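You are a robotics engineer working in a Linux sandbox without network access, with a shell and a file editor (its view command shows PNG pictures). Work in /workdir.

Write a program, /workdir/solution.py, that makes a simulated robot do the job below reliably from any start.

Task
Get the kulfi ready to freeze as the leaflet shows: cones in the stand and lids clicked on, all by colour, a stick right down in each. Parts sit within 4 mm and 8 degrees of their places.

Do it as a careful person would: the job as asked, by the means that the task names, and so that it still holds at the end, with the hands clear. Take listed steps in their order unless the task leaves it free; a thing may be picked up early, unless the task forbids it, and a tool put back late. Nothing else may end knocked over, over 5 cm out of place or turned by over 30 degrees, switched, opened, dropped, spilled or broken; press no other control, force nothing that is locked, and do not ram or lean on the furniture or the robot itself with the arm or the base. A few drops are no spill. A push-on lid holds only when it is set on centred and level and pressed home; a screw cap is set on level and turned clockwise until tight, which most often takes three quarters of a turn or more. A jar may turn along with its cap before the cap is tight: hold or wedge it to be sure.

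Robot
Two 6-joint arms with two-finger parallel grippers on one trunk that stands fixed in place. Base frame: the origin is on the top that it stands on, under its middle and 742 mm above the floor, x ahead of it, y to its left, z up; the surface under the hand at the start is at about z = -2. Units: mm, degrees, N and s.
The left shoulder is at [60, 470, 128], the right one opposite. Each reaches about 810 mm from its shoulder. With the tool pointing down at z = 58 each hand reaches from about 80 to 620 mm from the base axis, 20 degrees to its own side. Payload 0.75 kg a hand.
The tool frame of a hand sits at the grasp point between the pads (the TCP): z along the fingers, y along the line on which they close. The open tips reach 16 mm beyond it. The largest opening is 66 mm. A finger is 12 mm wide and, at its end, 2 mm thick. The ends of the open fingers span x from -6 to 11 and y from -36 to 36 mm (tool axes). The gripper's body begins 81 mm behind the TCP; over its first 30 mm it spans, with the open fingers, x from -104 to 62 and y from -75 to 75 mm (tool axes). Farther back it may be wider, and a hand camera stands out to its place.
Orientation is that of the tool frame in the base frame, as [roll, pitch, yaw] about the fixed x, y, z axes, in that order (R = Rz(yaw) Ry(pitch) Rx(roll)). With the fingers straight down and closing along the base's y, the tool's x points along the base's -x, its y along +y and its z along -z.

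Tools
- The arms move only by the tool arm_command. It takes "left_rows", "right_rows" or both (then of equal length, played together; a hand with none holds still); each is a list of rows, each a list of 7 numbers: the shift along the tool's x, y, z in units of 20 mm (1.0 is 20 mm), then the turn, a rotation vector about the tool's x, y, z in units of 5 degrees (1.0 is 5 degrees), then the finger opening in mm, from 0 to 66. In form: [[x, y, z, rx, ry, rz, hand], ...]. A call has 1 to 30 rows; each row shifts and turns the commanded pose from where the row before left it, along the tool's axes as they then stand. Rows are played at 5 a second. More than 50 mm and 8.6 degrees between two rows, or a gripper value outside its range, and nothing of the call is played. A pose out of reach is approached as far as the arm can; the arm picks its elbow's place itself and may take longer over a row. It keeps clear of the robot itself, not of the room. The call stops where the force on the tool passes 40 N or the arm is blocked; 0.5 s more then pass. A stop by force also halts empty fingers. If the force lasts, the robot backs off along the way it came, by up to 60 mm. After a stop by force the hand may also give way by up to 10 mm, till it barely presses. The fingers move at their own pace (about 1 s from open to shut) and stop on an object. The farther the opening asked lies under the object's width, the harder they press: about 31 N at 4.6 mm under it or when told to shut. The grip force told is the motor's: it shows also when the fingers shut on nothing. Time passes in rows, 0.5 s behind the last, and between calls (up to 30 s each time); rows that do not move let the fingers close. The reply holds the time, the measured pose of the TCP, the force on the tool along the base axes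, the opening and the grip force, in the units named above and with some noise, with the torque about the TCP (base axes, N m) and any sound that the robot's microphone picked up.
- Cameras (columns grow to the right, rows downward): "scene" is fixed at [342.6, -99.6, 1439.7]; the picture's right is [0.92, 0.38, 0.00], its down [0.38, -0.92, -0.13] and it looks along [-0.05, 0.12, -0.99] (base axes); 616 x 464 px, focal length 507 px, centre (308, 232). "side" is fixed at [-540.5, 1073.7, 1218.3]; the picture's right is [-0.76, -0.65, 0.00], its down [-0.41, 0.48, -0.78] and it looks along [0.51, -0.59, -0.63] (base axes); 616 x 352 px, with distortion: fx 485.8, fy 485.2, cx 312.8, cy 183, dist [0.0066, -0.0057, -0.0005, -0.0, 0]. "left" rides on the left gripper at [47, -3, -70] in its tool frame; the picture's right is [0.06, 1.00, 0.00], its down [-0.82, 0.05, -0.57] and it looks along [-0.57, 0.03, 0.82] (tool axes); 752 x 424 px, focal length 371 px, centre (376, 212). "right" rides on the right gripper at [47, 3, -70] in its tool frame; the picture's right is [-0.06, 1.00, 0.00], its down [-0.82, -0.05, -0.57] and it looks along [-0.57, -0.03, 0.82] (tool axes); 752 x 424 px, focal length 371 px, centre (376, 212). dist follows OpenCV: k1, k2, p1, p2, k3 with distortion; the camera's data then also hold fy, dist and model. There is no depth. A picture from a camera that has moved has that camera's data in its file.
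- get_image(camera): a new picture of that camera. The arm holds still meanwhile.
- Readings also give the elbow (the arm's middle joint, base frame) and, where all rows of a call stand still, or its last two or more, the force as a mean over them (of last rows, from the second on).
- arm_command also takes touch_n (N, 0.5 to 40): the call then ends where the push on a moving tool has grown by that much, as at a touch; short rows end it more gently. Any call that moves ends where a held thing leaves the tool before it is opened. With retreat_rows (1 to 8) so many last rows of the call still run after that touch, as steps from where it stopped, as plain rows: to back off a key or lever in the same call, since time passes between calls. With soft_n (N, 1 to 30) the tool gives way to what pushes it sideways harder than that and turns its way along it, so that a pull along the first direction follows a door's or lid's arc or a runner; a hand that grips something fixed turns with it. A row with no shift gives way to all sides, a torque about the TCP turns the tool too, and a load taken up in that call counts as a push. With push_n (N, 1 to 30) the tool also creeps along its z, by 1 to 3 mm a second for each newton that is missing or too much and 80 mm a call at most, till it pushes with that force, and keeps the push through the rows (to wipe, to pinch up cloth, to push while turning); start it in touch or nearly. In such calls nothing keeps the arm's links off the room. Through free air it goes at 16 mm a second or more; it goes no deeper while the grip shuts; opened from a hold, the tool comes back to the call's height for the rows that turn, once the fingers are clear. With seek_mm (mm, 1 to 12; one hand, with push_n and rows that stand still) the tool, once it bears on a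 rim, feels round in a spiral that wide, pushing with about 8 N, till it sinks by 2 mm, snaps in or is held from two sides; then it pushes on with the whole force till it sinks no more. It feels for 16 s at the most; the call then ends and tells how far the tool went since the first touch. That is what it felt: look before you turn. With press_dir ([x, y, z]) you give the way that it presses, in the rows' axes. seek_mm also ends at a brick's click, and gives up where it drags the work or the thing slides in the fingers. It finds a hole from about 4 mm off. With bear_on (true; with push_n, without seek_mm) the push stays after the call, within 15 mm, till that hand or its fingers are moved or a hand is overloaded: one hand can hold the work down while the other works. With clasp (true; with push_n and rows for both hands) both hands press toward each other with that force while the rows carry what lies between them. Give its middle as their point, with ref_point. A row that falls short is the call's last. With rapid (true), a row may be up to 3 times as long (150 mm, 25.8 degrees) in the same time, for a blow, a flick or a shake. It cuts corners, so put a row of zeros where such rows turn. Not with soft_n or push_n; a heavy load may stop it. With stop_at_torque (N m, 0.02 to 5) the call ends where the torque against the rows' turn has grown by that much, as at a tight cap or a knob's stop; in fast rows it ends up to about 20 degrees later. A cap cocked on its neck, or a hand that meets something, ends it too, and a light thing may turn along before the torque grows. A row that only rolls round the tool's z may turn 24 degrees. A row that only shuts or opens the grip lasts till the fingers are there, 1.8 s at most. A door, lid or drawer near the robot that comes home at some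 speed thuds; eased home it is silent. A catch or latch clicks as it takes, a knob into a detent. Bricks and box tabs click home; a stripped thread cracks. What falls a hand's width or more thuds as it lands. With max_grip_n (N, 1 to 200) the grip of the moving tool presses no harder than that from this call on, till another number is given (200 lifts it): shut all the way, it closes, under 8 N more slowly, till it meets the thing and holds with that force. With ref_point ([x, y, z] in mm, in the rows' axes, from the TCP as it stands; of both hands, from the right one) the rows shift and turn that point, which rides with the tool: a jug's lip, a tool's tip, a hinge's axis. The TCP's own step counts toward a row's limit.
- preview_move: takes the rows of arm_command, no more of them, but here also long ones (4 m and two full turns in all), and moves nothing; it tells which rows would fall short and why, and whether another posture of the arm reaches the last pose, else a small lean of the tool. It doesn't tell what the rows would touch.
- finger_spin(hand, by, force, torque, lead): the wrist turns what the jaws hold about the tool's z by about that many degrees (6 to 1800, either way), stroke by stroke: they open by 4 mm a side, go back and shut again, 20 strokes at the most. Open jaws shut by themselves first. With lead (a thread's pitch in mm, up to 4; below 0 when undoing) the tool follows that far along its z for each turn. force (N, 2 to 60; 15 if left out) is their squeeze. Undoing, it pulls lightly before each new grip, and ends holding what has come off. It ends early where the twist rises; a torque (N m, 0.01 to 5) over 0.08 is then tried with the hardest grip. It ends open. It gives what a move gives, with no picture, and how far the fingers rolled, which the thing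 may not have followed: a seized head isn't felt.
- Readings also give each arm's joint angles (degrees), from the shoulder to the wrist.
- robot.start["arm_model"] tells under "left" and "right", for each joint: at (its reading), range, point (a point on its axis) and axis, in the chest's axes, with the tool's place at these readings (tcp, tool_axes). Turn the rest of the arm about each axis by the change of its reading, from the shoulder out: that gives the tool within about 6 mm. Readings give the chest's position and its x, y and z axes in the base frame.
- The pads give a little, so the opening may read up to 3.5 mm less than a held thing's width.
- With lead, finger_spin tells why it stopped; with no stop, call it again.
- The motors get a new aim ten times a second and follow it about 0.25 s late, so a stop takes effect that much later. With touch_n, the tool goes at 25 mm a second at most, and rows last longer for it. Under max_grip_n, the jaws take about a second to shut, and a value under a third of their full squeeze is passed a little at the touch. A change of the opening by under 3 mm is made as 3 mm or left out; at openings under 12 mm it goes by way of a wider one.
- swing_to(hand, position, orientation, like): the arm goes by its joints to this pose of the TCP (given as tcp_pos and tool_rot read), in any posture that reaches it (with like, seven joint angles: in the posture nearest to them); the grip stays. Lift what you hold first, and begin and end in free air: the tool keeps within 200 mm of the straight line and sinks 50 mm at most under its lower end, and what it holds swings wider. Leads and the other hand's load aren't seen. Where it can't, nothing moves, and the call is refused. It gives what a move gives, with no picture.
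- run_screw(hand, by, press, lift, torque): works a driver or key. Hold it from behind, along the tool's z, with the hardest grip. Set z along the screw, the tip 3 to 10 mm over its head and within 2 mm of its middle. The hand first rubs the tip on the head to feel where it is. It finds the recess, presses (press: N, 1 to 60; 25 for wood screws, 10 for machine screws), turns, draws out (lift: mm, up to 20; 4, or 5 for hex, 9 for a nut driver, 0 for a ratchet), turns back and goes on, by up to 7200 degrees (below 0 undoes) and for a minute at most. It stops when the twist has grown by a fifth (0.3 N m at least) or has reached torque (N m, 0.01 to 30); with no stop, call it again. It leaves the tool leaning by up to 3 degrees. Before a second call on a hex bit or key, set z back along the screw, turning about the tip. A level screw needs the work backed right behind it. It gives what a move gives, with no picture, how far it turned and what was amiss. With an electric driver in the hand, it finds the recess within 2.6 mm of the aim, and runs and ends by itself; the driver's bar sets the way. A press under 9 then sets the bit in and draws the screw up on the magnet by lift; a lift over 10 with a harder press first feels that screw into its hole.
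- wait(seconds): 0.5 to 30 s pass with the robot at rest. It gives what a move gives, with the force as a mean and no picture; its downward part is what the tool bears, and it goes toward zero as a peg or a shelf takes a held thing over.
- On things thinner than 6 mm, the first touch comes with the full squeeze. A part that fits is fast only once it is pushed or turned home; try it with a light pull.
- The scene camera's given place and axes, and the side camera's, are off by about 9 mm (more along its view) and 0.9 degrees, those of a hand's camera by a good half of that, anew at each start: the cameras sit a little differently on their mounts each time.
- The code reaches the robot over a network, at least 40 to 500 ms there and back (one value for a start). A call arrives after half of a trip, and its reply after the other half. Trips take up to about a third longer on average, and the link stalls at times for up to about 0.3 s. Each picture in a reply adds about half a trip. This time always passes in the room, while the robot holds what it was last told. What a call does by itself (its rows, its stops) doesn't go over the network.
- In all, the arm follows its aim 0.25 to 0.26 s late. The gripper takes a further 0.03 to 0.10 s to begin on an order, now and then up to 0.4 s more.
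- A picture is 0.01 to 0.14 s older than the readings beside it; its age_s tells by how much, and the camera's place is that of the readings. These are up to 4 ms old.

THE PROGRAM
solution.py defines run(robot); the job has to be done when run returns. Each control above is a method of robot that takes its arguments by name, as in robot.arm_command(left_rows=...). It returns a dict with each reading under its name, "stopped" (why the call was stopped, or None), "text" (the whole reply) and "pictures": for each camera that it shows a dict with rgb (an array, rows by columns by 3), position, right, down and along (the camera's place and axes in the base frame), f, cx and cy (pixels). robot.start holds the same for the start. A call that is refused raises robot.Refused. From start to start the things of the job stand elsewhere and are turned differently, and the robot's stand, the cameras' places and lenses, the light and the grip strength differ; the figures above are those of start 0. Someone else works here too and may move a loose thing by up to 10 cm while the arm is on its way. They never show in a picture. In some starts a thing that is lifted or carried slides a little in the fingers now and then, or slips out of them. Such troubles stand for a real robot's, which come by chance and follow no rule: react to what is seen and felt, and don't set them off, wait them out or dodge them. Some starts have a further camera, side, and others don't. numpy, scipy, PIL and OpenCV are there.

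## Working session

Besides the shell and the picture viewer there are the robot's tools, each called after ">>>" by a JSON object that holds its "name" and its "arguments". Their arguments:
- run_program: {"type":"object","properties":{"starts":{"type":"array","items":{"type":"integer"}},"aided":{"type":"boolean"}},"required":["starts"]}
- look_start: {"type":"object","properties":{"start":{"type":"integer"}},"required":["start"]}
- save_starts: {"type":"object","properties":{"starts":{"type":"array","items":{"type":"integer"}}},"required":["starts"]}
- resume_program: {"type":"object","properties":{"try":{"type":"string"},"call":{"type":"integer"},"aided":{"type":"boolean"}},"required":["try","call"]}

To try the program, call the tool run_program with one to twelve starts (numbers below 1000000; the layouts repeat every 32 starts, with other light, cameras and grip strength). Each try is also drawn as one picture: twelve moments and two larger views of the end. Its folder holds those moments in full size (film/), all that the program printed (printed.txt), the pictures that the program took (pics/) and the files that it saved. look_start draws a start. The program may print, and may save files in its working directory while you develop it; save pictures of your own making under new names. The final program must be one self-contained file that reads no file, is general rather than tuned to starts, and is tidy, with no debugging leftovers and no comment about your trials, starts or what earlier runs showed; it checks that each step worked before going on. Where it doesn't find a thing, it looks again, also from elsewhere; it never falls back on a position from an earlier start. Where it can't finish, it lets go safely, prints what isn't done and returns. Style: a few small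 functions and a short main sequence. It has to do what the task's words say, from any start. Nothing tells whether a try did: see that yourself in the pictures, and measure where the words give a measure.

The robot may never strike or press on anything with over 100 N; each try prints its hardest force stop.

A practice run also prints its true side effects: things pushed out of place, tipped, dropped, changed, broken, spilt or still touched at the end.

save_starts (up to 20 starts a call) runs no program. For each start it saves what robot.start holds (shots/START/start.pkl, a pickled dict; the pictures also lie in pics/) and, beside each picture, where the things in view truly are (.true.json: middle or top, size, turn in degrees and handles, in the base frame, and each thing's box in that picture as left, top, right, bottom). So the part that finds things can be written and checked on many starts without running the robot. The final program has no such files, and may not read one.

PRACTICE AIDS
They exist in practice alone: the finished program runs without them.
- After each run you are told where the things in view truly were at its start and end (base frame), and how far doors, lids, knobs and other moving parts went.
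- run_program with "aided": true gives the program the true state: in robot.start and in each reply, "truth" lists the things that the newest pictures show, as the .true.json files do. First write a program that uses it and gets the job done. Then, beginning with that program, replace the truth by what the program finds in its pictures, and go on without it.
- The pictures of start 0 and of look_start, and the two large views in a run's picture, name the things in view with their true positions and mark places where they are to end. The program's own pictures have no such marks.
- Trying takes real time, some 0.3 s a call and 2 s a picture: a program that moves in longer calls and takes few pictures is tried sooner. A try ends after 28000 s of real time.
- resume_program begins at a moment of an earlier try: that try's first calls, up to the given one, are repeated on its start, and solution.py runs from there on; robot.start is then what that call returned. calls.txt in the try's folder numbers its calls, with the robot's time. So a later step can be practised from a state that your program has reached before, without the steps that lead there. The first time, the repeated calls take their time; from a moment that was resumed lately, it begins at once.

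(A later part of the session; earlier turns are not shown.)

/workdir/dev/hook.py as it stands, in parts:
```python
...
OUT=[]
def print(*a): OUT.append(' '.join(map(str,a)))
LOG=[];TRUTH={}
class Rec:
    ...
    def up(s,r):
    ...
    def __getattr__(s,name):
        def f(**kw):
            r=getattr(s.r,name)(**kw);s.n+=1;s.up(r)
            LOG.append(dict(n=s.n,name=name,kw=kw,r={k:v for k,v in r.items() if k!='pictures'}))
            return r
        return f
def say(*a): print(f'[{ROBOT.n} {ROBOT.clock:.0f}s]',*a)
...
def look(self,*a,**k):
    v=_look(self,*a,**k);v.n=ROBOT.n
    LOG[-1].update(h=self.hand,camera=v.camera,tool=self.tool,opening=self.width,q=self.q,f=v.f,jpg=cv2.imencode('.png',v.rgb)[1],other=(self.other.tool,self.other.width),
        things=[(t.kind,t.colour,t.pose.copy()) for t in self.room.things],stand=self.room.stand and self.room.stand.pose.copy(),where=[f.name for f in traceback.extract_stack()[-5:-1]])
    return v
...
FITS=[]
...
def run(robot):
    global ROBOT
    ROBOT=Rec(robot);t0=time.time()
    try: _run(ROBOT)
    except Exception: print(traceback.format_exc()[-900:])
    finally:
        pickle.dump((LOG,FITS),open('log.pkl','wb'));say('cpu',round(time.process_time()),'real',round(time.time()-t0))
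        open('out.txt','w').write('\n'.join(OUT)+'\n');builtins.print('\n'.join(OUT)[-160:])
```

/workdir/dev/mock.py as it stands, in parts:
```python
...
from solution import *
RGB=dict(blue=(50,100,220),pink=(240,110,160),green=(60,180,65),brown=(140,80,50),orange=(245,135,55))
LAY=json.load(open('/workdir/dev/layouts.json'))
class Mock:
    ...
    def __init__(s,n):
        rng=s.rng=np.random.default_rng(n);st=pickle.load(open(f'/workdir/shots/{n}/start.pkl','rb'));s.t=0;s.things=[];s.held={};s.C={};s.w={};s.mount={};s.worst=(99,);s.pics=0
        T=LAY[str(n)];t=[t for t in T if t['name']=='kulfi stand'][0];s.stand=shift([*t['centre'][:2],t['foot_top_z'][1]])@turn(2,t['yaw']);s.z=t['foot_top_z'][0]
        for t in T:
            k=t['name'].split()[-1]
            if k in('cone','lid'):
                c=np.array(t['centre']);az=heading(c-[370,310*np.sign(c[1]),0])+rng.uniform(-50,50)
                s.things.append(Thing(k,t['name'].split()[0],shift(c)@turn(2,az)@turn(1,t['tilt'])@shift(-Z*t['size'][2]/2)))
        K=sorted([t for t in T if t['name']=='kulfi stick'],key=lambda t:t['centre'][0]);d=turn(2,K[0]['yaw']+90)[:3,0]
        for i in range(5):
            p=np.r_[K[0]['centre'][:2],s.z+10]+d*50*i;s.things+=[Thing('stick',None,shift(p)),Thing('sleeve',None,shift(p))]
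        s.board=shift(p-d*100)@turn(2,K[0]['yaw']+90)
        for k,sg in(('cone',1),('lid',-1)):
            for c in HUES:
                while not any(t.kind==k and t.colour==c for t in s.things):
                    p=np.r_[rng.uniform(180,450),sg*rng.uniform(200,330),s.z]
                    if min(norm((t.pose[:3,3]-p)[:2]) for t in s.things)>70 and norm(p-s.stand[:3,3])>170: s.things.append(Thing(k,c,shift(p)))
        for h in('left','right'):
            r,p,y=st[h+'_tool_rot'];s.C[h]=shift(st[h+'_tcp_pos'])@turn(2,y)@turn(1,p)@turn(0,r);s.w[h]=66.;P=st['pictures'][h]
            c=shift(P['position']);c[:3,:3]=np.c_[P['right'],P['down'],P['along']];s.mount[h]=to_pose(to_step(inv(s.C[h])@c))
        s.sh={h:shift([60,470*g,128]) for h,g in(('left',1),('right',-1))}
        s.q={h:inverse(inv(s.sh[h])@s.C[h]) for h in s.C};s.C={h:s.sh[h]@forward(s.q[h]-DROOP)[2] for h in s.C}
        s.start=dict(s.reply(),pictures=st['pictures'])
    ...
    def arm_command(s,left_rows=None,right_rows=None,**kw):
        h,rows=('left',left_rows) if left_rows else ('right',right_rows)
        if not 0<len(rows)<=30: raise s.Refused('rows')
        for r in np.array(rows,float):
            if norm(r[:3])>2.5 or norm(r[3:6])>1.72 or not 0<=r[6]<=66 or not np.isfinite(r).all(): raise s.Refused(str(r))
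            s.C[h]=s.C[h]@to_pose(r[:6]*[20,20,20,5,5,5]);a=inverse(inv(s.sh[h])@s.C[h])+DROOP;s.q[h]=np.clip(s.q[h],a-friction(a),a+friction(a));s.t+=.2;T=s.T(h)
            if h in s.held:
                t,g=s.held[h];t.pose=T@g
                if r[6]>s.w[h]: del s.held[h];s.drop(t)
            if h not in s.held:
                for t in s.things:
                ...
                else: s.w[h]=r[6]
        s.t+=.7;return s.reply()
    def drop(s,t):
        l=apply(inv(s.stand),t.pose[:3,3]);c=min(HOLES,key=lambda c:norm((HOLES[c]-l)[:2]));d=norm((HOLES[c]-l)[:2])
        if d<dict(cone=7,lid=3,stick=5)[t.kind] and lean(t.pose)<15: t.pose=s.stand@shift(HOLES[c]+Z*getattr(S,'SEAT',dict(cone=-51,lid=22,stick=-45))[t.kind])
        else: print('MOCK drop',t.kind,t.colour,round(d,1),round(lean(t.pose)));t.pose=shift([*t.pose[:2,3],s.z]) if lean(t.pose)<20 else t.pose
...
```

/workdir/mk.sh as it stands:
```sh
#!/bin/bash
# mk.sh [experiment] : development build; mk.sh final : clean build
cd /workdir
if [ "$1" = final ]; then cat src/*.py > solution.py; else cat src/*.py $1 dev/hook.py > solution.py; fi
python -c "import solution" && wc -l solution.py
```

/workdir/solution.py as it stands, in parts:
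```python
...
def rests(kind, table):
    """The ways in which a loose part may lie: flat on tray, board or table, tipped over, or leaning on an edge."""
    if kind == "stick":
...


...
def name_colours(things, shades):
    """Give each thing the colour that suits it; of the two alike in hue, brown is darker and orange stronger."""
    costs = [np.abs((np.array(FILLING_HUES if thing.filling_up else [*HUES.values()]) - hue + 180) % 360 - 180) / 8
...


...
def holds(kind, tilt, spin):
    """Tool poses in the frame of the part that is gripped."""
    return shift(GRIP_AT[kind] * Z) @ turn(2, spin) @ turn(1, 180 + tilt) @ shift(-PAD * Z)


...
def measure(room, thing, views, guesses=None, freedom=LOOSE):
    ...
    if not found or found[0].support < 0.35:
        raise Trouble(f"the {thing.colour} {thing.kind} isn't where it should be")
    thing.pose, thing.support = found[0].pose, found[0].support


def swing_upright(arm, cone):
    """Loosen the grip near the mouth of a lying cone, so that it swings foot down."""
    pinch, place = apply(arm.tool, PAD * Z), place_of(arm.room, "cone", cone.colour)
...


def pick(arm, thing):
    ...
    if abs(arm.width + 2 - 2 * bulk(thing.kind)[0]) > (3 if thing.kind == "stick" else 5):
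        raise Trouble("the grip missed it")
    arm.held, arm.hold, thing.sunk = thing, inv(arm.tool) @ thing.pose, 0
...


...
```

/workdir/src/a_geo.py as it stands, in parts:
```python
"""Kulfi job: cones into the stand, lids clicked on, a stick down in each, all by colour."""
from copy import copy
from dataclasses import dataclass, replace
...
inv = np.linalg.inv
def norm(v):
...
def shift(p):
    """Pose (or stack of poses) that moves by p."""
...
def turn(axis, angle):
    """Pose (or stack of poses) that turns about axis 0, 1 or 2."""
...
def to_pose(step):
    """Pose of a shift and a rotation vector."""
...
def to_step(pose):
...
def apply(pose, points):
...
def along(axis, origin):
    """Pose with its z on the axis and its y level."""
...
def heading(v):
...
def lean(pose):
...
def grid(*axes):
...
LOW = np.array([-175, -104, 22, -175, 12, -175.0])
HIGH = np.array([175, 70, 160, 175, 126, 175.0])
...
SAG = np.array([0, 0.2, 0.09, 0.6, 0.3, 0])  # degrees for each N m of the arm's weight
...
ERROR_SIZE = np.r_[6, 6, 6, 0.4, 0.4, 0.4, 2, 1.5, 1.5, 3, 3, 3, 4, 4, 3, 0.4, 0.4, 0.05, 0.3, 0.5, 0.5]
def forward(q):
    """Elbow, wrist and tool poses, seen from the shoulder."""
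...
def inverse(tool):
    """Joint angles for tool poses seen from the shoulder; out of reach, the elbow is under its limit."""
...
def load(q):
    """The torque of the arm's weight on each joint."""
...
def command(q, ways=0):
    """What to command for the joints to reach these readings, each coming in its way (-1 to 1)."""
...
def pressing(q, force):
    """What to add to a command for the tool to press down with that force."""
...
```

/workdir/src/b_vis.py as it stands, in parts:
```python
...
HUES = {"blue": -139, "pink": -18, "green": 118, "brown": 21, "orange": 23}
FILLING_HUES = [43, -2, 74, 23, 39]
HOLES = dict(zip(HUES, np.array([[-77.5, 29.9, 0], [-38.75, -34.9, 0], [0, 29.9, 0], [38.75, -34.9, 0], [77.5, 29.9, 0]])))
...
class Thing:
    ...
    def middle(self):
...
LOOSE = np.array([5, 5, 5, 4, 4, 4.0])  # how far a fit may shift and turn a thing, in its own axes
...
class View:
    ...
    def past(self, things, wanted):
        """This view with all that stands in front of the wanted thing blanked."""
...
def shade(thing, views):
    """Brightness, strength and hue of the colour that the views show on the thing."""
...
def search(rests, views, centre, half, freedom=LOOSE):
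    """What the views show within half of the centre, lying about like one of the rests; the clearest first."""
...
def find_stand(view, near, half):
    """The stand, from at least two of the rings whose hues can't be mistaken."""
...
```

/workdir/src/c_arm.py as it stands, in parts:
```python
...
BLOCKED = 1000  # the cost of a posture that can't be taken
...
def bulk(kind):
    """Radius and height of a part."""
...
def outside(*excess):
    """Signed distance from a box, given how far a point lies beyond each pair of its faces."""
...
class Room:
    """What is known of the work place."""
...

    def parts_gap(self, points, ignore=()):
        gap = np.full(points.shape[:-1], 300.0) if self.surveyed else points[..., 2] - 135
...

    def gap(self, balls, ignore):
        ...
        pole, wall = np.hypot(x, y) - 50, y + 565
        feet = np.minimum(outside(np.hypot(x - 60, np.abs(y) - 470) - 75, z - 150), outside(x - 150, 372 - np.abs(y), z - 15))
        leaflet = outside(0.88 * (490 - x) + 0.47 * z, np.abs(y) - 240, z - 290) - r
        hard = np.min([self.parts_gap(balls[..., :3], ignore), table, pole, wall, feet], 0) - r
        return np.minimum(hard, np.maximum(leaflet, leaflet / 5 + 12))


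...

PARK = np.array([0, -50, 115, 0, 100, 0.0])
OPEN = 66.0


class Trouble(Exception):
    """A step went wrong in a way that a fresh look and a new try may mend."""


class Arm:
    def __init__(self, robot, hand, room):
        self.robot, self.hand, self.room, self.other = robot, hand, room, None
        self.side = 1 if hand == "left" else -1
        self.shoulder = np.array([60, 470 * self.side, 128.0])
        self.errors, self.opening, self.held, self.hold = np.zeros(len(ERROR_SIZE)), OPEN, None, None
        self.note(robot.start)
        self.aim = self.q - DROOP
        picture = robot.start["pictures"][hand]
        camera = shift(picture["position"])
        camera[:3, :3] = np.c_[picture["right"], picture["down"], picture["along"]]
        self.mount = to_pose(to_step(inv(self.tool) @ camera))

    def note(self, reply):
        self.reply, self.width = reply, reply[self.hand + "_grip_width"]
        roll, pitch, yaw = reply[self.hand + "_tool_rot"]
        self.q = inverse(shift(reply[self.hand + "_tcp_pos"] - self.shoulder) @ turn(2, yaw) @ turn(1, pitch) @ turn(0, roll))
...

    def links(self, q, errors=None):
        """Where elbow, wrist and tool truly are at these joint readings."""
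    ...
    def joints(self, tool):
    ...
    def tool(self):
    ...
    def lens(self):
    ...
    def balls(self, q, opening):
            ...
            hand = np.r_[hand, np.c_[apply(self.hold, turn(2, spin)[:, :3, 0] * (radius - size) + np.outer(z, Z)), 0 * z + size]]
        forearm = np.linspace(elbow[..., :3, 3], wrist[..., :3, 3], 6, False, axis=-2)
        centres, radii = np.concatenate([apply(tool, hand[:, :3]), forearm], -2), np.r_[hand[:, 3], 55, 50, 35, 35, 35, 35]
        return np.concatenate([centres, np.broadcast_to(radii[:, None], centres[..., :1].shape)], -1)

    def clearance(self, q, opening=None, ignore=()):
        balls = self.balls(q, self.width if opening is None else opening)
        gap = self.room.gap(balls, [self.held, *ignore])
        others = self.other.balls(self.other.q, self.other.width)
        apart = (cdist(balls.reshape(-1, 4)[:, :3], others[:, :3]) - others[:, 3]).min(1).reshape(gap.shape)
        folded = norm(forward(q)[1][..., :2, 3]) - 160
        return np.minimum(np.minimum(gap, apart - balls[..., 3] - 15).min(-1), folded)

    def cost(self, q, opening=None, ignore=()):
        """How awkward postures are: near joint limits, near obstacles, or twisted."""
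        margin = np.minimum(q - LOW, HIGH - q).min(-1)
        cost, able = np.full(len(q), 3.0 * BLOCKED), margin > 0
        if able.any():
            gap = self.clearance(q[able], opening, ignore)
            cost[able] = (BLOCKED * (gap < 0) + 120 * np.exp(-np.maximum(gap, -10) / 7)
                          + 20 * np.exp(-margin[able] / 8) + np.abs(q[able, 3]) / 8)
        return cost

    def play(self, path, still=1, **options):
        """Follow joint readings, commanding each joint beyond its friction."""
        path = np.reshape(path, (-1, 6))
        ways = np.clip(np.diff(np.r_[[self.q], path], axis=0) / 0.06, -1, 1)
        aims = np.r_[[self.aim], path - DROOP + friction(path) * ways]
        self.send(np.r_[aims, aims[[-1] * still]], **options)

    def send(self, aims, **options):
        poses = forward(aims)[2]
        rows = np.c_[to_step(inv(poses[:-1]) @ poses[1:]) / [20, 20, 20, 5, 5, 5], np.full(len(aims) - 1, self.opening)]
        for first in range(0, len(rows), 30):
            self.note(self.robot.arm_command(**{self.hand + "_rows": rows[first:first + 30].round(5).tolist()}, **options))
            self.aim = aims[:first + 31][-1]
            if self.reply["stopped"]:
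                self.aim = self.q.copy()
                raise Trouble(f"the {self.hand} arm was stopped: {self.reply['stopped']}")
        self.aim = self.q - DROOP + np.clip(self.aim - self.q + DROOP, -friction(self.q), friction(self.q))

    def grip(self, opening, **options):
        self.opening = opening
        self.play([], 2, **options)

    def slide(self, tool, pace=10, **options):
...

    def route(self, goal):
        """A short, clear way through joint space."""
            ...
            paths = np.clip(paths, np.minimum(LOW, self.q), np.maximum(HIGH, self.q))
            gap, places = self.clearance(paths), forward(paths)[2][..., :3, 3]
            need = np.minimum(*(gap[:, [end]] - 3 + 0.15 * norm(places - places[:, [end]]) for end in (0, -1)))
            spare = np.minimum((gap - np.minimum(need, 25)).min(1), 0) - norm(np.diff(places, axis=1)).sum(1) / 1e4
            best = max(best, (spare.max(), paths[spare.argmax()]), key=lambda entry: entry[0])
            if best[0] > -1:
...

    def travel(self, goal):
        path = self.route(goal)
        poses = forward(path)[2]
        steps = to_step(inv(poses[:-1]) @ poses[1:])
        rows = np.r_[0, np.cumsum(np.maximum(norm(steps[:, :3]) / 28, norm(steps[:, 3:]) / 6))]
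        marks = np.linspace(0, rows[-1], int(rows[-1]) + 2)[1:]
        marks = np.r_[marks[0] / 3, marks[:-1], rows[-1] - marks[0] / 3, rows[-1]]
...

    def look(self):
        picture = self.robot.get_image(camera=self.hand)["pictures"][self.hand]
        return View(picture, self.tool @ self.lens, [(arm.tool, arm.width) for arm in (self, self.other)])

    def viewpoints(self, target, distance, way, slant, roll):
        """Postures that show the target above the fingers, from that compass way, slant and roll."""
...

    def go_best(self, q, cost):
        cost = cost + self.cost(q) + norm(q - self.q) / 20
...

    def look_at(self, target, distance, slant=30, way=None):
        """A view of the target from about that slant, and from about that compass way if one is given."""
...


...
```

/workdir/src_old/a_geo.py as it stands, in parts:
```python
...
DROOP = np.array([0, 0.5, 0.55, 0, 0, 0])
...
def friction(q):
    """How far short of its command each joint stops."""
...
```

```bash
cd /workdir && python - <<'E'
s=open('src/c_arm.py').read()
def rep(a,b):
    global s
    assert s.count(a)==1,a
    s=s.replace(a,b)
def between(a,b,new):
    global s
    i=s.index(a);j=s.index(b,i) if b else len(s)
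    s=s[:i]+new+s[j:]
rep('''    def parts_gap(''','''    def parts(self, kind, colour=None):
        return [thing for thing in self.things if thing.kind == kind and colour in (None, thing.colour)]

    def parts_gap(''')
between("        feet = np.minimum(","        leaflet =",'''        off_axis = np.hypot(x - 60, np.abs(y) - 470)
        feet = [outside(off_axis - 75, z - 160), outside(off_axis - np.where(r > 14, 124, 111), z - 100),
                outside(x - 150, 372 - np.abs(y), z - 15)]
''')
rep("table, pole, wall, feet]","table, pole, wall, *feet]")
rep("PARK = np.array([0, -50, 115, 0, 100, 0.0])\n","")
rep('''        self.note(robot.start)
        self.aim = self.q - DROOP
''','''        self.mishaps, self.heard = [], ""  # postures in which the present part gave trouble; replies since last cleared
        self.note(robot.start)
        self.aim = self.q - [0, 0.8, 0.4, 0, 0, 0]
''')
rep('''        forearm = np.linspace(elbow[..., :3, 3], wrist[..., :3, 3], 6, False, axis=-2)
        centres, radii = np.concatenate([apply(tool, hand[:, :3]), forearm], -2), np.r_[hand[:, 3], 55, 50, 35, 35, 35, 35]
''','''        forearm = np.linspace(elbow[..., :3, 3], wrist[..., :3, 3], 6, False, axis=-2)
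        centres = np.concatenate([apply(tool, hand[:, :3]), forearm, apply(elbow, [[-58, 0, -12]])], -2)
        radii = np.r_[hand[:, 3], 55, 50, 35, 35, 35, 35, 35]
''')
between("    def clearance(","    def route(",'''    def clearance(self, q, opening=None, ignore=()):
        """Free space round each ball of the arm, and last how far the wrist keeps from the shoulder's axis."""
        balls = self.balls(q, self.width if opening is None else opening)
        gap = self.room.gap(balls, [self.held, *ignore])
        others = self.other.balls(self.other.q, self.other.width)
        apart = (cdist(balls.reshape(-1, 4)[:, :3], others[:, :3]) - others[:, 3]).min(1).reshape(gap.shape)
        folded = norm(forward(q)[1][..., None, :2, 3]) - 120
        return np.concatenate([np.minimum(gap, apart - balls[..., 3] - 15), folded], -1)

    def cost(self, q, opening=None, ignore=(), berth=7):
        """How awkward postures are: near joint limits, near obstacles, twisted, or like one that failed."""
        margin = np.minimum(q - LOW, HIGH - q).min(-1)
        cost, able = np.full(len(q), 3.0 * BLOCKED), margin > 0
        if able.any():
            gap = self.clearance(q[able], opening, ignore).min(-1)
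            cost[able] = (BLOCKED * (gap < berth - 7) + 17 * berth * np.exp(-np.maximum(gap, -10) / berth)
                          + 20 * np.exp(-margin[able] / 8) + np.abs(q[able, 3]) / 8)
        return cost + sum(40 * np.exp(-norm(q - mishap) / 30) for mishap in self.mishaps)

    def send(self, aims, **options):
        """Command these joint angles one after the other, in rows that are short enough."""
        aims = np.r_[[self.aim], aims]
        counts = row_lengths(aims, 40, 7).astype(int) + 1
        aims = np.concatenate([*(np.linspace(a, b, n, False) for a, b, n in zip(aims, aims[1:], counts)), aims[-1:]])
        rows = np.c_[tool_steps(aims) / [20, 20, 20, 5, 5, 5], np.full(len(aims) - 1, self.opening)]
        for first in range(0, len(rows), 30):
            reply = self.robot.arm_command(**{self.hand + "_rows": rows[first:first + 30].round(5).tolist()}, **options)
            self.note(reply)
            self.aim, self.heard = aims[:first + 31][-1], self.heard + reply["text"]
            if reply["stopped"] or "out of reach" in reply["text"]:
                self.aim = self.q.copy()
                raise Trouble(f"the {self.hand} arm fell short: {reply['stopped'] or 'out of reach'}")

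    def play(self, path, push=None):
        """Follow joint readings. With a push (N, downward) the tool may touch; without, its miss corrects the aim."""
        path = np.r_[[self.q], path]
        ways = np.clip(np.diff(path, axis=0) / 0.06, -1, 1)
        aims = command(path, np.r_[0.6 * ways[:1], ways]) + np.linspace(0, pressing(path[-1], push or 0), len(path))
        self.send(np.r_[aims, aims[-1:]])
        if push is None:
            miss = self.q - path[-1]
            self.aim = self.aim + miss - 0.65 * np.clip(miss, -0.7, 0.7)

    def grip(self, opening, **options):
        self.opening = opening
        self.send([self.aim] * 2, **options)

    def slide(self, tool, pace=10, push=None):
        """Move the tool straight to a pose."""
        step = to_step(inv(self.tool) @ tool)
        count = int(max(norm(step[:3]) / pace, norm(step[3:]) / 4, (push or 0) / 6)) + 1
        path = self.joints(self.tool @ to_pose(np.outer(np.arange(1, count + 1) / count, step)))
        self.play(np.clip(np.unwrap(np.r_[[self.q], path], period=360, axis=0)[1:], LOW - 4, HIGH + 2), push)

''')
rep('''class Trouble(Exception):
    """A step went wrong in a way that a fresh look and a new try may mend."""
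''','''class Trouble(Exception):
    """A step went wrong in a way that a fresh look and a new try may mend."""


def tool_steps(q):
    poses = forward(q)[2]
    return to_step(inv(poses[:-1]) @ poses[1:])


def row_lengths(q, pace, spin):
    """How many rows it takes from each posture to the next."""
    steps = tool_steps(q)
    return np.maximum(norm(steps[:, :3]) / pace, norm(steps[:, 3:]) / spin)


def cheapest(cost):
    if cost.min() >= BLOCKED:
        raise Trouble("the arm has no room there")
    return cost.argmin()
''')
between("            gap, places = self.clearance","            best = max(",'''            gap, places = self.clearance(paths), forward(paths)[2][..., None, :3, 3]
            need = np.minimum(*(gap[:, [end]] - 3 + 0.15 * norm(places - places[:, [end]]) for end in (0, -1)))
            spare = np.minimum((gap - np.minimum(need, 25)).min((1, 2)), 0) - norm(np.diff(places, axis=1)).sum((1, 2)) / 1e4
''')
between("        poses = forward(path)[2]\n        steps","        marks = np.linspace",'''        care = np.clip(45 / (self.clearance(path)[1:, :-1].min(1).clip(0) + 15), 1, 2)
        rows = np.r_[0, np.cumsum(care * row_lengths(path, 28, 6))]
''')
rep('''    def look(self):
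''','''    def park(self):
        rest = np.array([-10 * self.side, -12, 75, 0, 90, 0])
        if norm(self.q - rest) > 5:
            self.travel(rest)

    def look(self, zoom=1):
''')
rep("for arm in (self, self.other)])","for arm in (self, self.other)], zoom)")
between("    def go_best(","    def look_at(",'''    def go_best(self, q, cost, berth=7):
        self.travel(q[cheapest(cost + self.cost(q, berth=berth) + norm(q - self.q) / 20)])

''')
between("    def look_at(",None,'''    def look_at(self, target, distance, slant=30):
        """A view of the target from about that slant."""
        ways, slants, rolls = grid(np.arange(0, 360, 15), slant + np.array([-12, 0, 12]), np.arange(-180, 180, 30))
        self.go_best(self.viewpoints(target, distance, ways, slants, rolls), np.abs(slants - slant) / 2 + np.abs(rolls) / 15)
        return self.look()


# ---------------------------------------------------------------- learning the arms' errors

def spot_stand(arm):
    for x, y in [(330, -40), (330, 60), (330, -140), (240, -40), (420, -40), (330, 0)]:
        stand = find_stand(arm.look_at([x, y, 50], 340), np.array([x, y, 50.0]), 130)
        if stand:
            return replace(stand, pose=shift(stand.middle) @ turn(2, heading(stand.pose[:3, 0])))
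    raise Trouble("the stand isn't to be seen")


def circle_stand(arm):
    """Look at the stand from all round; gives the joint readings and the stand's poses as the camera saw them."""
    random, sightings, centre = np.random.default_rng(len(arm.mishaps)), [], arm.room.stand.middle
    arm.other.park()
    for twist in np.linspace(-165, 165, 14):
        q = arm.viewpoints(centre, *random.uniform([200, 0, 10, 0], [330, 360, 62, 360], (400, 4)).T)
        alike = sum(25 * np.exp(-norm(q[:, :5] - old[:5]) / 25) for old, _ in sightings)
        arm.go_best(q, np.abs(q[:, 5] - twist) + alike - np.abs(q[:, 3]) / 7)
        view = arm.look()
        seen = find_stand(view, centre, 70)
        if seen:
            sightings.append((arm.q, inv(view.camera) @ seen.pose))
    if len(sightings) < 8:
        raise Trouble("the stand was seen too seldom")
    return [*map(np.array, zip(*sightings))]


def calibrate(arm):
    """Learn where the hands, their cameras and the stand truly are, by making all sightings of the stand agree."""
    room, arms = arm.room, (arm, arm.other)
    arm.other.park()
    room.stand = spot_stand(arm)
    sightings = [circle_stand(arm) for arm in arms]

    def misses(x):
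        return np.concatenate([to_step(inv(room.stand.pose @ to_pose(x[:6])) @ arm.links(q, errors)[2] @ arm.mount @ to_pose(errors[:6]) @ seen)
                               for arm, errors, (q, seen) in zip(arms, x[6:].reshape(2, -1), sightings)])

    x = solve(lambda x: (misses(x) / [0.5, 0.5, 0.5, 0.25, 0.25, 0.12]).ravel(), np.r_[40, 40, 20, 0, 0, 8, ERROR_SIZE, ERROR_SIZE], 15)
    if np.mean(norm(misses(x)[:, :3]) < 2.5) < 0.85:
        raise Trouble("the sightings of the stand don't agree")
    room.stand.pose, (arm.errors, arm.other.errors) = room.stand.pose @ to_pose(x[:6]), x[6:].reshape(2, -1)
    room.things = [Thing("ring", colour, room.stand.pose @ shift(hole), done=True) for colour, hole in HOLES.items()]
''')
rep('''        self.reply, self.width = reply, reply[self.hand + "_grip_width"]''','''        self.width = reply[self.hand + "_grip_width"]''')
open('src/c_arm.py','w').write(s)
E
cat > src/d_job.py <<'E'


# ---------------------------------------------------------------- finding the parts

SLEEVE = 32  # how deep the sticks stand in their board
SURVEY = np.array([[-110, -110, 40], [100, -110, 40], [100, 80, 40], [0, 10, 40], [-90, 80, 40]])


def rests(kind, table):
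    """The ways in which a loose part may lie: flat on tray, board or table, tipped over, or leaning on an edge."""
    if kind == "stick":
        return [Thing(kind, None, shift((table + 10) * Z), sunk=SLEEVE)]
    height, step, tilt = (12.2, 12, 84.5) if kind == "cone" else (8, 60, 18)
    tipped = shift((table + height) * Z) @ turn(2, np.arange(0, 360, step)) @ turn(1, tilt)
    return [Thing(kind, None, pose) for pose in [shift((table + 10) * Z), shift(table * Z), *tipped]]


def name_colours(things, shades, colours):
    """Give each thing the colour that suits it; of the two alike in hue, brown is darker and orange stronger."""
    costs = [np.abs((np.array(FILLING_HUES if thing.filling_up else [*HUES.values()]) - hue + 180) % 360 - 180) / 8
             + [0, 0, 0, light / 30, -strength / 30] - 15 * thing.support for thing, (light, strength, hue) in zip(things, shades)]
    costs = np.reshape(costs, (-1, len(HUES)))[:, [[*HUES].index(colour) for colour in colours]]
    return [replace(things[i], colour=colours[k]) for i, k in zip(*linear_sum_assignment(costs))]


def survey(arm, kind, colours, areas):
    """Look over one area after the other till parts of a kind are found for these colours; gives those found."""
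    room, found, shades = arm.room, [], []
    known = [thing for thing in room.parts(kind) if thing.colour not in colours]
    for (centre, half), slant in zip(areas * 2, [25] * len(areas) + [45] * len(areas)):
        arm = take_over(arm, centre)
        views = [arm.look_at(centre + spot * [half / 260, arm.side * half / 260, 1], 340, slant) for spot in SURVEY]
        for rough in search(rests(kind, room.table), views, centre, half):
            new = all(norm(rough.middle - other.middle) > 20 for other in known + found)
            if new and rough.support > (0.35 if len(found) < len(colours) else 0.55):
                view = arm.look_at(rough.middle, 260)
                for thing in search([rough], [view], rough.middle, 12)[:1]:
                    if thing.support > 0.48:
                        found.append(thing)
                        shades.append(shade(thing, [view, *views]))
        if len(found) >= len(colours):
            break
    return name_colours(found, shades, colours)


def find_parts(arm, kind):
    """Find the five parts of a kind, looking first on the side where they belong."""
    side = 1 if kind == "cone" else -1
    arm.room.things += survey(arm, kind, [*HUES], [(np.array([330, 280 * y, 0]), 260) for y in (side, -side)])


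def take_over(arm, point):
    """The arm nearer to the point, with the other one out of its way."""
    arm = min(arm, arm.other, key=lambda arm: norm(arm.shoulder - point))
    arm.other.park()
    return arm


def sight_cost(arm, ways, point, ignore):
    """How much stands in each of these lines of sight from the point."""
    rays = point + ways[:, None] * np.arange(35, 190, 8)[:, None]
    others = arm.other.balls(arm.other.q, arm.other.width)
    free = (cdist(rays.reshape(-1, 3), others[:, :3]) - others[:, 3]).min(1).reshape(rays.shape[:2])
    return 40 * np.exp(-free.min(1).clip(-10) / 10) + 25 * np.exp(-arm.room.parts_gap(rays, ignore).min(1).clip(-10) / 8)


def watch(arm, point, ignore, slant):
    """Two views of the point from about that slant, about a right angle apart."""
    ways, slants, rolls = grid(np.arange(0, 360, 10), [30, 40, 48, 56, 64], np.arange(-180, 180, 30))
    q, views, arm.opening = arm.viewpoints(point, 235, ways, slants, rolls), [], OPEN
    sight = sight_cost(arm, apply(turn(2, ways[::12]) @ turn(1, slants[::12]), Z), point, ignore)
    cost = (arm.cost(q, OPEN, berth=14) + np.repeat(sight, 12) + np.abs(slants - slant) / 2).reshape(36, -1)
    best = (np.argsort(cost, 1)[:, :8] + cost.shape[1] * np.arange(36)[:, None]).ravel()
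    q, ways, cost = q[best], ways[best], cost.ravel()[best]
    pairs = cost + (cost + norm(q - arm.q) / 30)[:, None] + cdist(q, q) / 15 + 100 * np.cos(np.radians(ways - ways[:, None])) ** 2
    for i in divmod(cheapest(pairs), len(q)):
        arm.travel(q[i])
        views.append(arm.look())
    return views


def measure(room, thing, views, guesses=None, freedom=LOOSE):
    """Set the thing to where the views show it, close to where it was or to one of the guesses."""
    views = [view.past(room.things, thing) for view in views]
    guesses = [replace(thing, pose=pose @ shift(rise * Z))
               for pose in ([thing.pose] if guesses is None else guesses) for rise in (-8, -4, 0, 4, 8)]
    found = search(guesses, views, thing.middle, 12, freedom)
    if not found or found[0].support < 0.42:
        raise Trouble(f"the {thing.colour} {thing.kind} isn't where it should be")
    thing.pose, thing.support = found[0].pose, found[0].support


def locate(arm, thing):
    """Look closely at the thing; if it has gone, search for it first."""
    room, arm = arm.room, take_over(arm, thing.middle)
    views = watch(arm, thing.middle, [thing], 45)
    try:
        measure(room, thing, views)
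    except Trouble:
        areas = [(thing.middle * [1, 1, 0], 140)] + [(np.array([330, 280 * y, 0]), 260) for y in (arm.side, -arm.side)]
        for found in survey(arm, thing.kind, [thing.colour], areas):
            thing.pose, thing.sunk = found.pose, found.sunk
        raise


# ---------------------------------------------------------------- taking a part

PAD = 8  # the middle of the grip lies so far beyond the TCP
GRIP_AT = {"cone": 72, "lid": 11.5, "stick": 120}  # height of the grip on the part
GAPE = {"cone": 62, "lid": 66, "stick": 30}
TILT = {"cone": -12, "lid": 12, "stick": -12}  # the hand's lean at which its camera sees the part best
BASE = {"cone": "ring", "lid": "cone", "stick": "lid"}  # what each part is set in or on
STROKE = {"cone": 46.5, "lid": 13, "stick": 91}  # how far its foot goes down from the mouth of that base
HOVER = 25


def base_of(room, thing):
    return room.parts(BASE[thing.kind], thing.colour)[0]


def mouth_of(base):
    return apply(base.pose, bulk(base.kind)[1] * Z)


def holds(kind, tilt, spin=0):
    """Tool poses in the frame of the part that is gripped."""
    return shift(GRIP_AT[kind] * Z) @ turn(2, spin) @ turn(1, 180 + tilt) @ shift(-PAD * Z)


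def setting_cost(arm, thing, tools):
    """How awkward it is to set the thing in its place, from these tool poses with its foot at the mouth."""
    bare, mates = copy(arm), [other for other in arm.room.things if other.colour == thing.colour]
    bare.held = None
    low, high = (arm.joints(shift(height * Z) @ tools) for height in (-STROKE[thing.kind], HOVER))
    return sum(bare.cost(q, GAPE[thing.kind] - 8, mates) for q in (low, high)) + np.maximum(60 - high[:, 2], 0)


def grips(arm, thing):
    """Ways to hold the thing, as tilts and spins, and how awkward each will be for setting it in its place."""
    tilt, spin = grid(np.arange(-60, 61, 5), np.arange(0, 360, 15))
    later = setting_cost(arm, thing, shift(mouth_of(base_of(arm.room, thing))) @ holds(thing.kind, tilt, spin))
    return tilt, spin, np.repeat(later.reshape(-1, 24).min(1), 24) + 0.8 * np.abs(tilt - TILT[thing.kind])


def choose_grasp(arm, thing, lift):
    """The tool pose from which the thing is best taken, and its tilt against the thing."""
    tilt, spin, cost = grips(arm, thing)
    if thing.kind == "cone" and not thing.filling_up:
        tilt, spin = grid(np.r_[-125:-44:5, 45:126:5], np.r_[-20:21:10, 160:201:10])
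        cost = np.abs(np.abs(tilt) - 85) / 2
    take = along(thing.pose[:3, 2], thing.pose[:3, 3]) @ holds(thing.kind, tilt, spin)
    cost += sum(arm.cost(arm.joints(tool), GAPE[thing.kind], [thing]) for tool in (take, take @ shift(-60 * Z), shift(lift * Z) @ take))
    best = cheapest(cost + 300 * take[:, 2, 1] ** 2)
    return take[best], tilt[best]


def gripping(arm, thing):
    return abs(arm.width + 1.5 - 2 * bulk(thing.kind)[0]) < (2.5 if thing.kind == "stick" else 5.5)


def swing_upright(arm, cone):
    """Loosen the grip near the mouth of a lying cone, so that it swings foot down."""
    tilt, spin, cost = grips(arm, cone)
    tools = shift([270, 270 * arm.side, arm.room.table + 130]) @ holds("cone", tilt, spin)
    q = arm.joints(tools)
    best = cheapest(cost + arm.cost(q) + norm(q - arm.q) / 20)
    arm.travel(q[best])
    for force in (5, 3, 3, 200):
        arm.grip(0, max_grip_n=force)
    arm.hold = inv(holds("cone", tilt[best]))


def pick(arm, thing):
    lying = thing.kind == "cone" and not thing.filling_up
    lift = 85 if lying else max(50, thing.sunk + 18)
    (take, tilt), spot = choose_grasp(arm, thing, lift), GRIP_AT[thing.kind] * Z
    before = apply(thing.pose, spot)
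    arm.travel(arm.joints(take @ shift(-60 * Z)))
    measure(arm.room, thing, [arm.look()], freedom=np.array([3, 3, 2, 0.5, 0.5, 0]))
    take, arm.opening = shift(apply(thing.pose, spot) - before) @ take, GAPE[thing.kind]
    for back in (28, 8):
        arm.slide(take @ shift(-back * Z))
    arm.slide(take, push=0)
    arm.grip(0, max_grip_n=200)
    if not gripping(arm, thing):
        raise Trouble("the grip missed it")
    arm.held, arm.hold, thing.sunk = thing, inv(holds(thing.kind, tilt)), 0
    arm.slide(shift(lift * Z) @ arm.tool)
    if lying:
        swing_upright(arm, thing)


# ---------------------------------------------------------------- setting a part in its place

def peek(arm, over, mouth):
    """Two views of a mouth, past either side of the held part."""
    aside, ahead, lift = grid([-0.5, -0.4, 0.4, 0.5], [0.25, 0.32, 0.39], [55, 75])
    tools, rays, views = shift(np.outer(lift, Z)) @ over, np.c_[-ahead, aside, np.ones(len(aside))] @ over[:3, :3].T, []
    eyes = apply(tools, arm.lens[:3, 3]) - mouth
    q = arm.joints(shift(rays * eyes[:, 2:] / np.minimum(rays[:, 2:], -0.3) - eyes) @ tools)
    for side in (-0.4, 0.4):
        arm.go_best(q, 100 * np.abs(aside - side) + 50 * np.abs(ahead - 0.32) + lift / 5)
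        views.append(arm.look())
    return views


def line_up(arm, thing):
    """Bring the held thing over its base and measure both; gives the tool pose that has its foot at the mouth."""
    room, base, stick = arm.room, base_of(arm.room, thing), thing.kind == "stick"
    tools = shift(mouth_of(base)) @ turn(2, np.arange(0, 360, 5)) @ inv(arm.hold)
    q = arm.joints(shift(HOVER * Z) @ tools)
    best = cheapest(setting_cost(arm, thing, tools) + norm(q - arm.q) / 40)
    if not stick:
        measure(room, base, peek(arm, tools[best], mouth_of(base)))
    arm.travel(q[best])
    views = watch(arm.other, mouth_of(base) + 15 * Z, [thing, base], 56) if stick else [arm.look(0.5)]
    if stick:
        measure(room, base, views)
    swung = arm.tool @ shift(PAD * Z) @ turn(1, np.arange(-24, 25, 3)) @ shift(-PAD * Z) @ arm.hold
    measure(room, thing, views, swung, np.array([5, 3, 5, 0.7, 5, 0]))
    arm.hold = inv(arm.tool) @ thing.pose
    tools = shift(mouth_of(base)) @ turn(2, np.arange(0, 360, 0.5)) @ inv(arm.hold)
    return tools[norm(to_step(inv(arm.tool) @ tools)[:, 3:]).argmin()]


def enter(arm, thing, goal):
    """Centre the held thing just over the mouth, then lower it for as long as it follows."""
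    for height in (20, 12, 6, 3, *[2] * 6):
        arm.slide(shift(height * Z) @ goal, 5)
        if height < 4 and norm((thing.pose - goal @ arm.hold)[:2, 3]) < 0.6:
            break
    for depth in [6] if thing.kind == "lid" else [9, 25, STROKE[thing.kind] - 8, STROKE[thing.kind] + 0.5]:
        arm.slide(shift(-depth * Z) @ goal, 9, push=0)
        if (thing.pose - goal @ arm.hold)[2, 3] > 3.5 - depth:
            raise Trouble("it is caught on its way in")


def click_on(arm, lid, goal):
    for force in (0, 10, 18, 26, 34):
        if "snap" not in arm.heard:
            arm.slide(shift(-STROKE["lid"] * Z) @ goal, push=force)
    arm.slide(shift(-STROKE["lid"] * Z) @ goal, push=0)
    if "snap" not in arm.heard:
        raise Trouble("it doesn't click")


def let_go(arm):
    arm.grip(GAPE[arm.held.kind] - 8)
    arm.held = None
    arm.slide(arm.tool @ shift(-60 * Z))


def put(arm, thing):
    goal, arm.heard = line_up(arm, thing), ""
    try:
        enter(arm, thing, goal)
        if thing.kind == "lid":
            click_on(arm, thing, goal)
    except Trouble:
        if "snap" not in arm.heard:
            raise
    thing.clicked, thing.sunk = "snap" in arm.heard, 0 if thing.kind == "lid" else STROKE[thing.kind] + 2
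    let_go(arm)


def in_place(room, thing):
    off = thing.pose[:3, 3] + STROKE[thing.kind] * Z - mouth_of(base_of(room, thing))
    return norm(off[:2]) < 9 and abs(off[2]) < 5 and (thing.clicked if thing.kind == "lid" else lean(thing.pose) < 3.5)


def fit_part(arm, thing):
    """Take the thing, unless a hand has it already, set it in its place, and see that it sits there."""
    if arm.other.held:
        arm = arm.other
    if not arm.held:
        locate(arm, thing)
        if not in_place(arm.room, thing):
            arm = take_over(arm, thing.middle)
            pick(arm, thing)
    if arm.held:
        arm.other.park()
        put(arm, thing)
        locate(arm, thing)
    if not in_place(arm.room, thing):
        raise Trouble("it doesn't sit right")
    thing.done = True


# ---------------------------------------------------------------- the job

def back_off(arm):
    """After trouble: note whether the hand still has its part, and rise into free air."""
    arm.grip(arm.opening, max_grip_n=200)
    if not (arm.held and gripping(arm, arm.held)):
        arm.held = None
        arm.grip(max(arm.opening, min(arm.width + 20, OPEN)))
    lifts = np.arange(0, 131, 10)
    tools = shift(np.outer(lifts, Z)) @ arm.tool
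    arm.slide(tools[(arm.cost(arm.joints(tools)) + lifts / 4).argmin()])


def persist(step, arm, *what):
    """Try a step till it works, backing off after each trouble; tells whether it worked."""
    arm.mishaps, arm.other.mishaps = [], []
    for _ in range(8):
        try:
            step(arm, *what)
            return True
        except (Trouble, arm.robot.Refused) as trouble:
            print(f"{step.__name__}: {trouble}")
        for each in (arm, arm.other):
            each.mishaps.append(each.q)
            with suppress(Trouble, arm.robot.Refused):
                back_off(each)
    return False


def assemble(left):
    room = left.room
    if not (persist(calibrate, left) and all(persist(find_parts, left, kind) for kind in BASE)):
        return
    room.surveyed = True
    for kind in BASE:
        far_first = 1 if kind == "cone" else -1
        for base in sorted(room.parts(BASE[kind]), key=lambda base: far_first * base.middle[1]):
            for thing in room.parts(kind, base.colour):
                if base.done and not persist(fit_part, left, thing):
                    return


def run(robot):
    room = Room()
    left, right = Arm(robot, "left", room), Arm(robot, "right", room)
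    left.other, right.other = right, left
    assemble(left)
    for arm in (left, right):
        persist(Arm.park, arm)
    undone = [f"{colour} {kind}" for kind in BASE for colour in HUES if not any(thing.done for thing in room.parts(kind, colour))]
    print("Not done: " + ", ".join(undone) if undone else "The kulfi is ready to freeze.")
E
sed -i 's/^from copy import copy/from contextlib import suppress\nfrom copy import copy/' src/a_geo.py
cat > dev/x5.py <<'E'


def WW(room):
    t=TRUTH.get('kulfi stand')
    if not hasattr(room,'W') and t: room.W=room.stand.pose@inv(shift([*t['centre'][:2],t['foot_top_z'][1]])@turn(2,t['yaw']))
    return room.W
def tr(room,t):
    T=[x for x in ROBOT.truth or [] if x['name'].endswith(t.kind)];c=apply(t.pose,Z*bulk(t.kind)[1]/2)
    if not T: return f'lean {lean(t.pose):.1f}'
    W=WW(room);x=min(T,key=lambda x:norm(apply(W,x['centre'])-c));return f"d{(apply(W,x['centre'])-c).round(1)} tilt {x['tilt']}/{lean(t.pose):.1f} {x['name'][:2]}"
_measure=measure
def measure(room,t,views,*a,**k):
    p=t.pose.copy();m=t.middle;i=len(FITS)
    try: _measure(room,t,views,*a,**k)
    finally: print('   M',traceback.extract_stack()[-2].name,t.kind,[v.n for v in views],round(max([f[4] for f in FITS[i:]],default=0),2),(t.middle-m).round(1),'z',round(t.pose[2,3]-room.stand.pose[2,3],1),tr(room,t))
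_fit_part=fit_part
def fit_part(arm,t): say(t.kind,t.colour,round(lean(t.pose)),t.middle.round());_fit_part(arm,t)
_survey=survey
def survey(arm,kind,*a):
    r=_survey(arm,kind,*a);say('found',kind,*[f'{t.colour[:2]}{t.support:.2f}'+('/'+tr(arm.room,t)[-2:] if kind!='stick' else '') for t in r]);return r
_solve=solve
def solve(res,sizes,rounds=4):
    x=_solve(res,sizes,rounds)
    if len(sizes)>40: m=res(x).reshape(-1,6)*[0.5,0.5,0.5,0.25,0.25,0.12];say('cal',len(m),np.sqrt((m**2).mean(0)),np.sort(norm(m[:,:3]))[-3:]);LOG[-1]['cal']=x
    return x
_enter=enter
G=None
def enter(arm,t,goal):
    global G
    G=goal@arm.hold;print('   E',arm.q.round(),'hold',apply(arm.hold,GRIP_AT[t.kind]*Z).round(1),np.degrees(np.arcsin(arm.hold[:2,2])).round(1),arm.width);OUT.append('    ');_enter(arm,t,goal)
_slide=Arm.slide
def slide(self,tool,pace=10,push=None):
    try: _slide(self,tool,pace,push)
    finally:
        if traceback.extract_stack()[-2].name in('enter','click_on'):
            d=(self.held.pose-G)[:3,3];OUT[-1]+=f" {(tool@self.hold-G)[2,3]:.0f}{f'F{push}' if push else ''}:{norm(d[:2]):.1f},{d[2]:.1f}"+'*'*('snap' in LOG[-1]['r']['text'])
Arm.slide=slide
E
python - <<'E'
s=open('/workdir/dev/hook.py').read()
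s=s.replace("f=v.f,jpg=cv2.imencode('.png',v.rgb)[1]","f=ROBOT.pic['f'],zoom=v.f/ROBOT.pic['f'],jpg=cv2.imencode('.jpg',ROBOT.pic['rgb'],[cv2.IMWRITE_JPEG_QUALITY,97,cv2.IMWRITE_JPEG_SAMPLING_FACTOR,cv2.IMWRITE_JPEG_SAMPLING_FACTOR_444])[1]")
s=s.replace("s.n+=1;s.up(r)\n","s.n+=1;s.up(r)\n            if name=='get_image': s.pic=r['pictures'][kw['camera']]\n")
s=s.replace("def print(*a): OUT.append(' '.join(map(str,a)))","def print(*a): OUT.append(' '.join(map(str,a)))")
s=s.replace("builtins.print('\\n'.join(OUT)[-160:])","builtins.print('\\n'.join(OUT[-2:])[-300:])")
open('/workdir/dev/hook.py','w').write(s)
s=open('/workdir/dev/mock.py').read()
s=s.replace("forward(s.q[h]-DROOP)","forward(s.q[h]-[0,.8,.4,0,0,0])").replace("a=inverse(inv(s.sh[h])@s.C[h])+DROOP;s.q[h]=np.clip(s.q[h],a-friction(a),a+friction(a));s.t+=.2;T=s.T(h)",
"""a=inverse(inv(s.sh[h])@s.C[h]);a=a+SAG*load(a+SAG*load(a));fr=command(a,1)-command(a);old=s.q[h];s.q[h]=np.clip(s.q[h],a-fr,a+fr);s.t+=.2;T=s.T(h)
            if h in s.held and s.held[h][0].kind=='lid' and (np.abs(apply(inv(s.stand),T[:3,3])[:2])<[115,75]).all() and (T@s.held[h][1])[2,3]<s.stand[2,3]+23: s.q[h]=old;T=s.T(h);text='heard: snap'""")
s=s.replace("        if not 0<len(rows)","        text=''\n        if not 0<len(rows)").replace("s.t+=.7;return s.reply()","""if kw.get('max_grip_n')==3 and h in s.held: t=s.held[h][0];t.pose=shift(apply(T,8*Z)-72*Z);s.held[h]=t,inv(T)@t.pose
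        s.t+=.7;return s.reply(text)""")
s=s.replace("getattr(S,'SEAT',dict(cone=-51,lid=22,stick=-45))","dict(cone=-46.5,lid=25.5,stick=-43.5)").replace("RGB=dict(","PROFILES['sleeve']=[(20, 0, 0), (8, 0, 1), (8, 32, 1), (4, 32, 1), (4, 31, 0)]\nRGB=dict(")
s=s.replace("s.stand=shift([*t['centre'][:2]","s.stand=shift([*t['centre'][:2]")
open('/workdir/dev/mock.py','w').write(s)
E
./mk.sh dev/x5.py; export OMP_NUM_THREADS=1; (timeout 550 python dev/mock.py 3 & timeout 550 python dev/mock.py 7; wait); grep -v "^   " runs/mock_start3/out.txt | cut -c1-150 | tail -30
```

```text
1080 solution.py
The kulfi is ready to freeze.
[632 1284s] cpu 88 real 89
The kulfi is ready to freeze.
[625 1286s] cpu 90 real 90
[63 132s] cal 28 [0.11 0.1  0.07 0.08 0.04 0.03] [0.25 0.27 0.27]
[84 172s] found cone br0.79/br bl0.77/bl or0.77/or pi0.78/pi gr0.79/gr
[105 210s] found lid pi0.74/pi or0.77/or gr0.68/gr bl0.72/bl br0.74/br
[125 240s] found stick or0.82 pi0.82 br0.83 gr0.82 bl0.80
[125 240s] cone orange 0 [399. 162.  69.]
[158 303s] cone brown 0 [251. 168.  69.]
[191 367s] cone green 0 [193. 379.  68.]
[225 446s] cone pink 0 [312. 275.  69.]
[257 506s] cone blue 84 [511. 360.  10.]
[293 568s] lid blue 0 [ 244. -256.   11.]
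[328 645s] lid pink 0 [ 317. -332.   12.]
[363 721s] lid green 0 [ 407. -323.   12.]
[396 788s] lid brown 0 [ 354. -223.   12.]
[428 848s] lid orange 0 [ 460. -220.   12.]
[461 910s] stick blue 1 [ 417. -399.  116.]
[492 979s] stick pink 1 [ 322. -409.  115.]
[525 1061s] stick green 1 [ 367. -404.  116.]
[560 1141s] stick brown 2 [ 467. -394.  114.]
[591 1211s] stick orange 2 [ 272. -414.  113.]
The kulfi is ready to freeze.
[625 1286s] cpu 90 real 90
```

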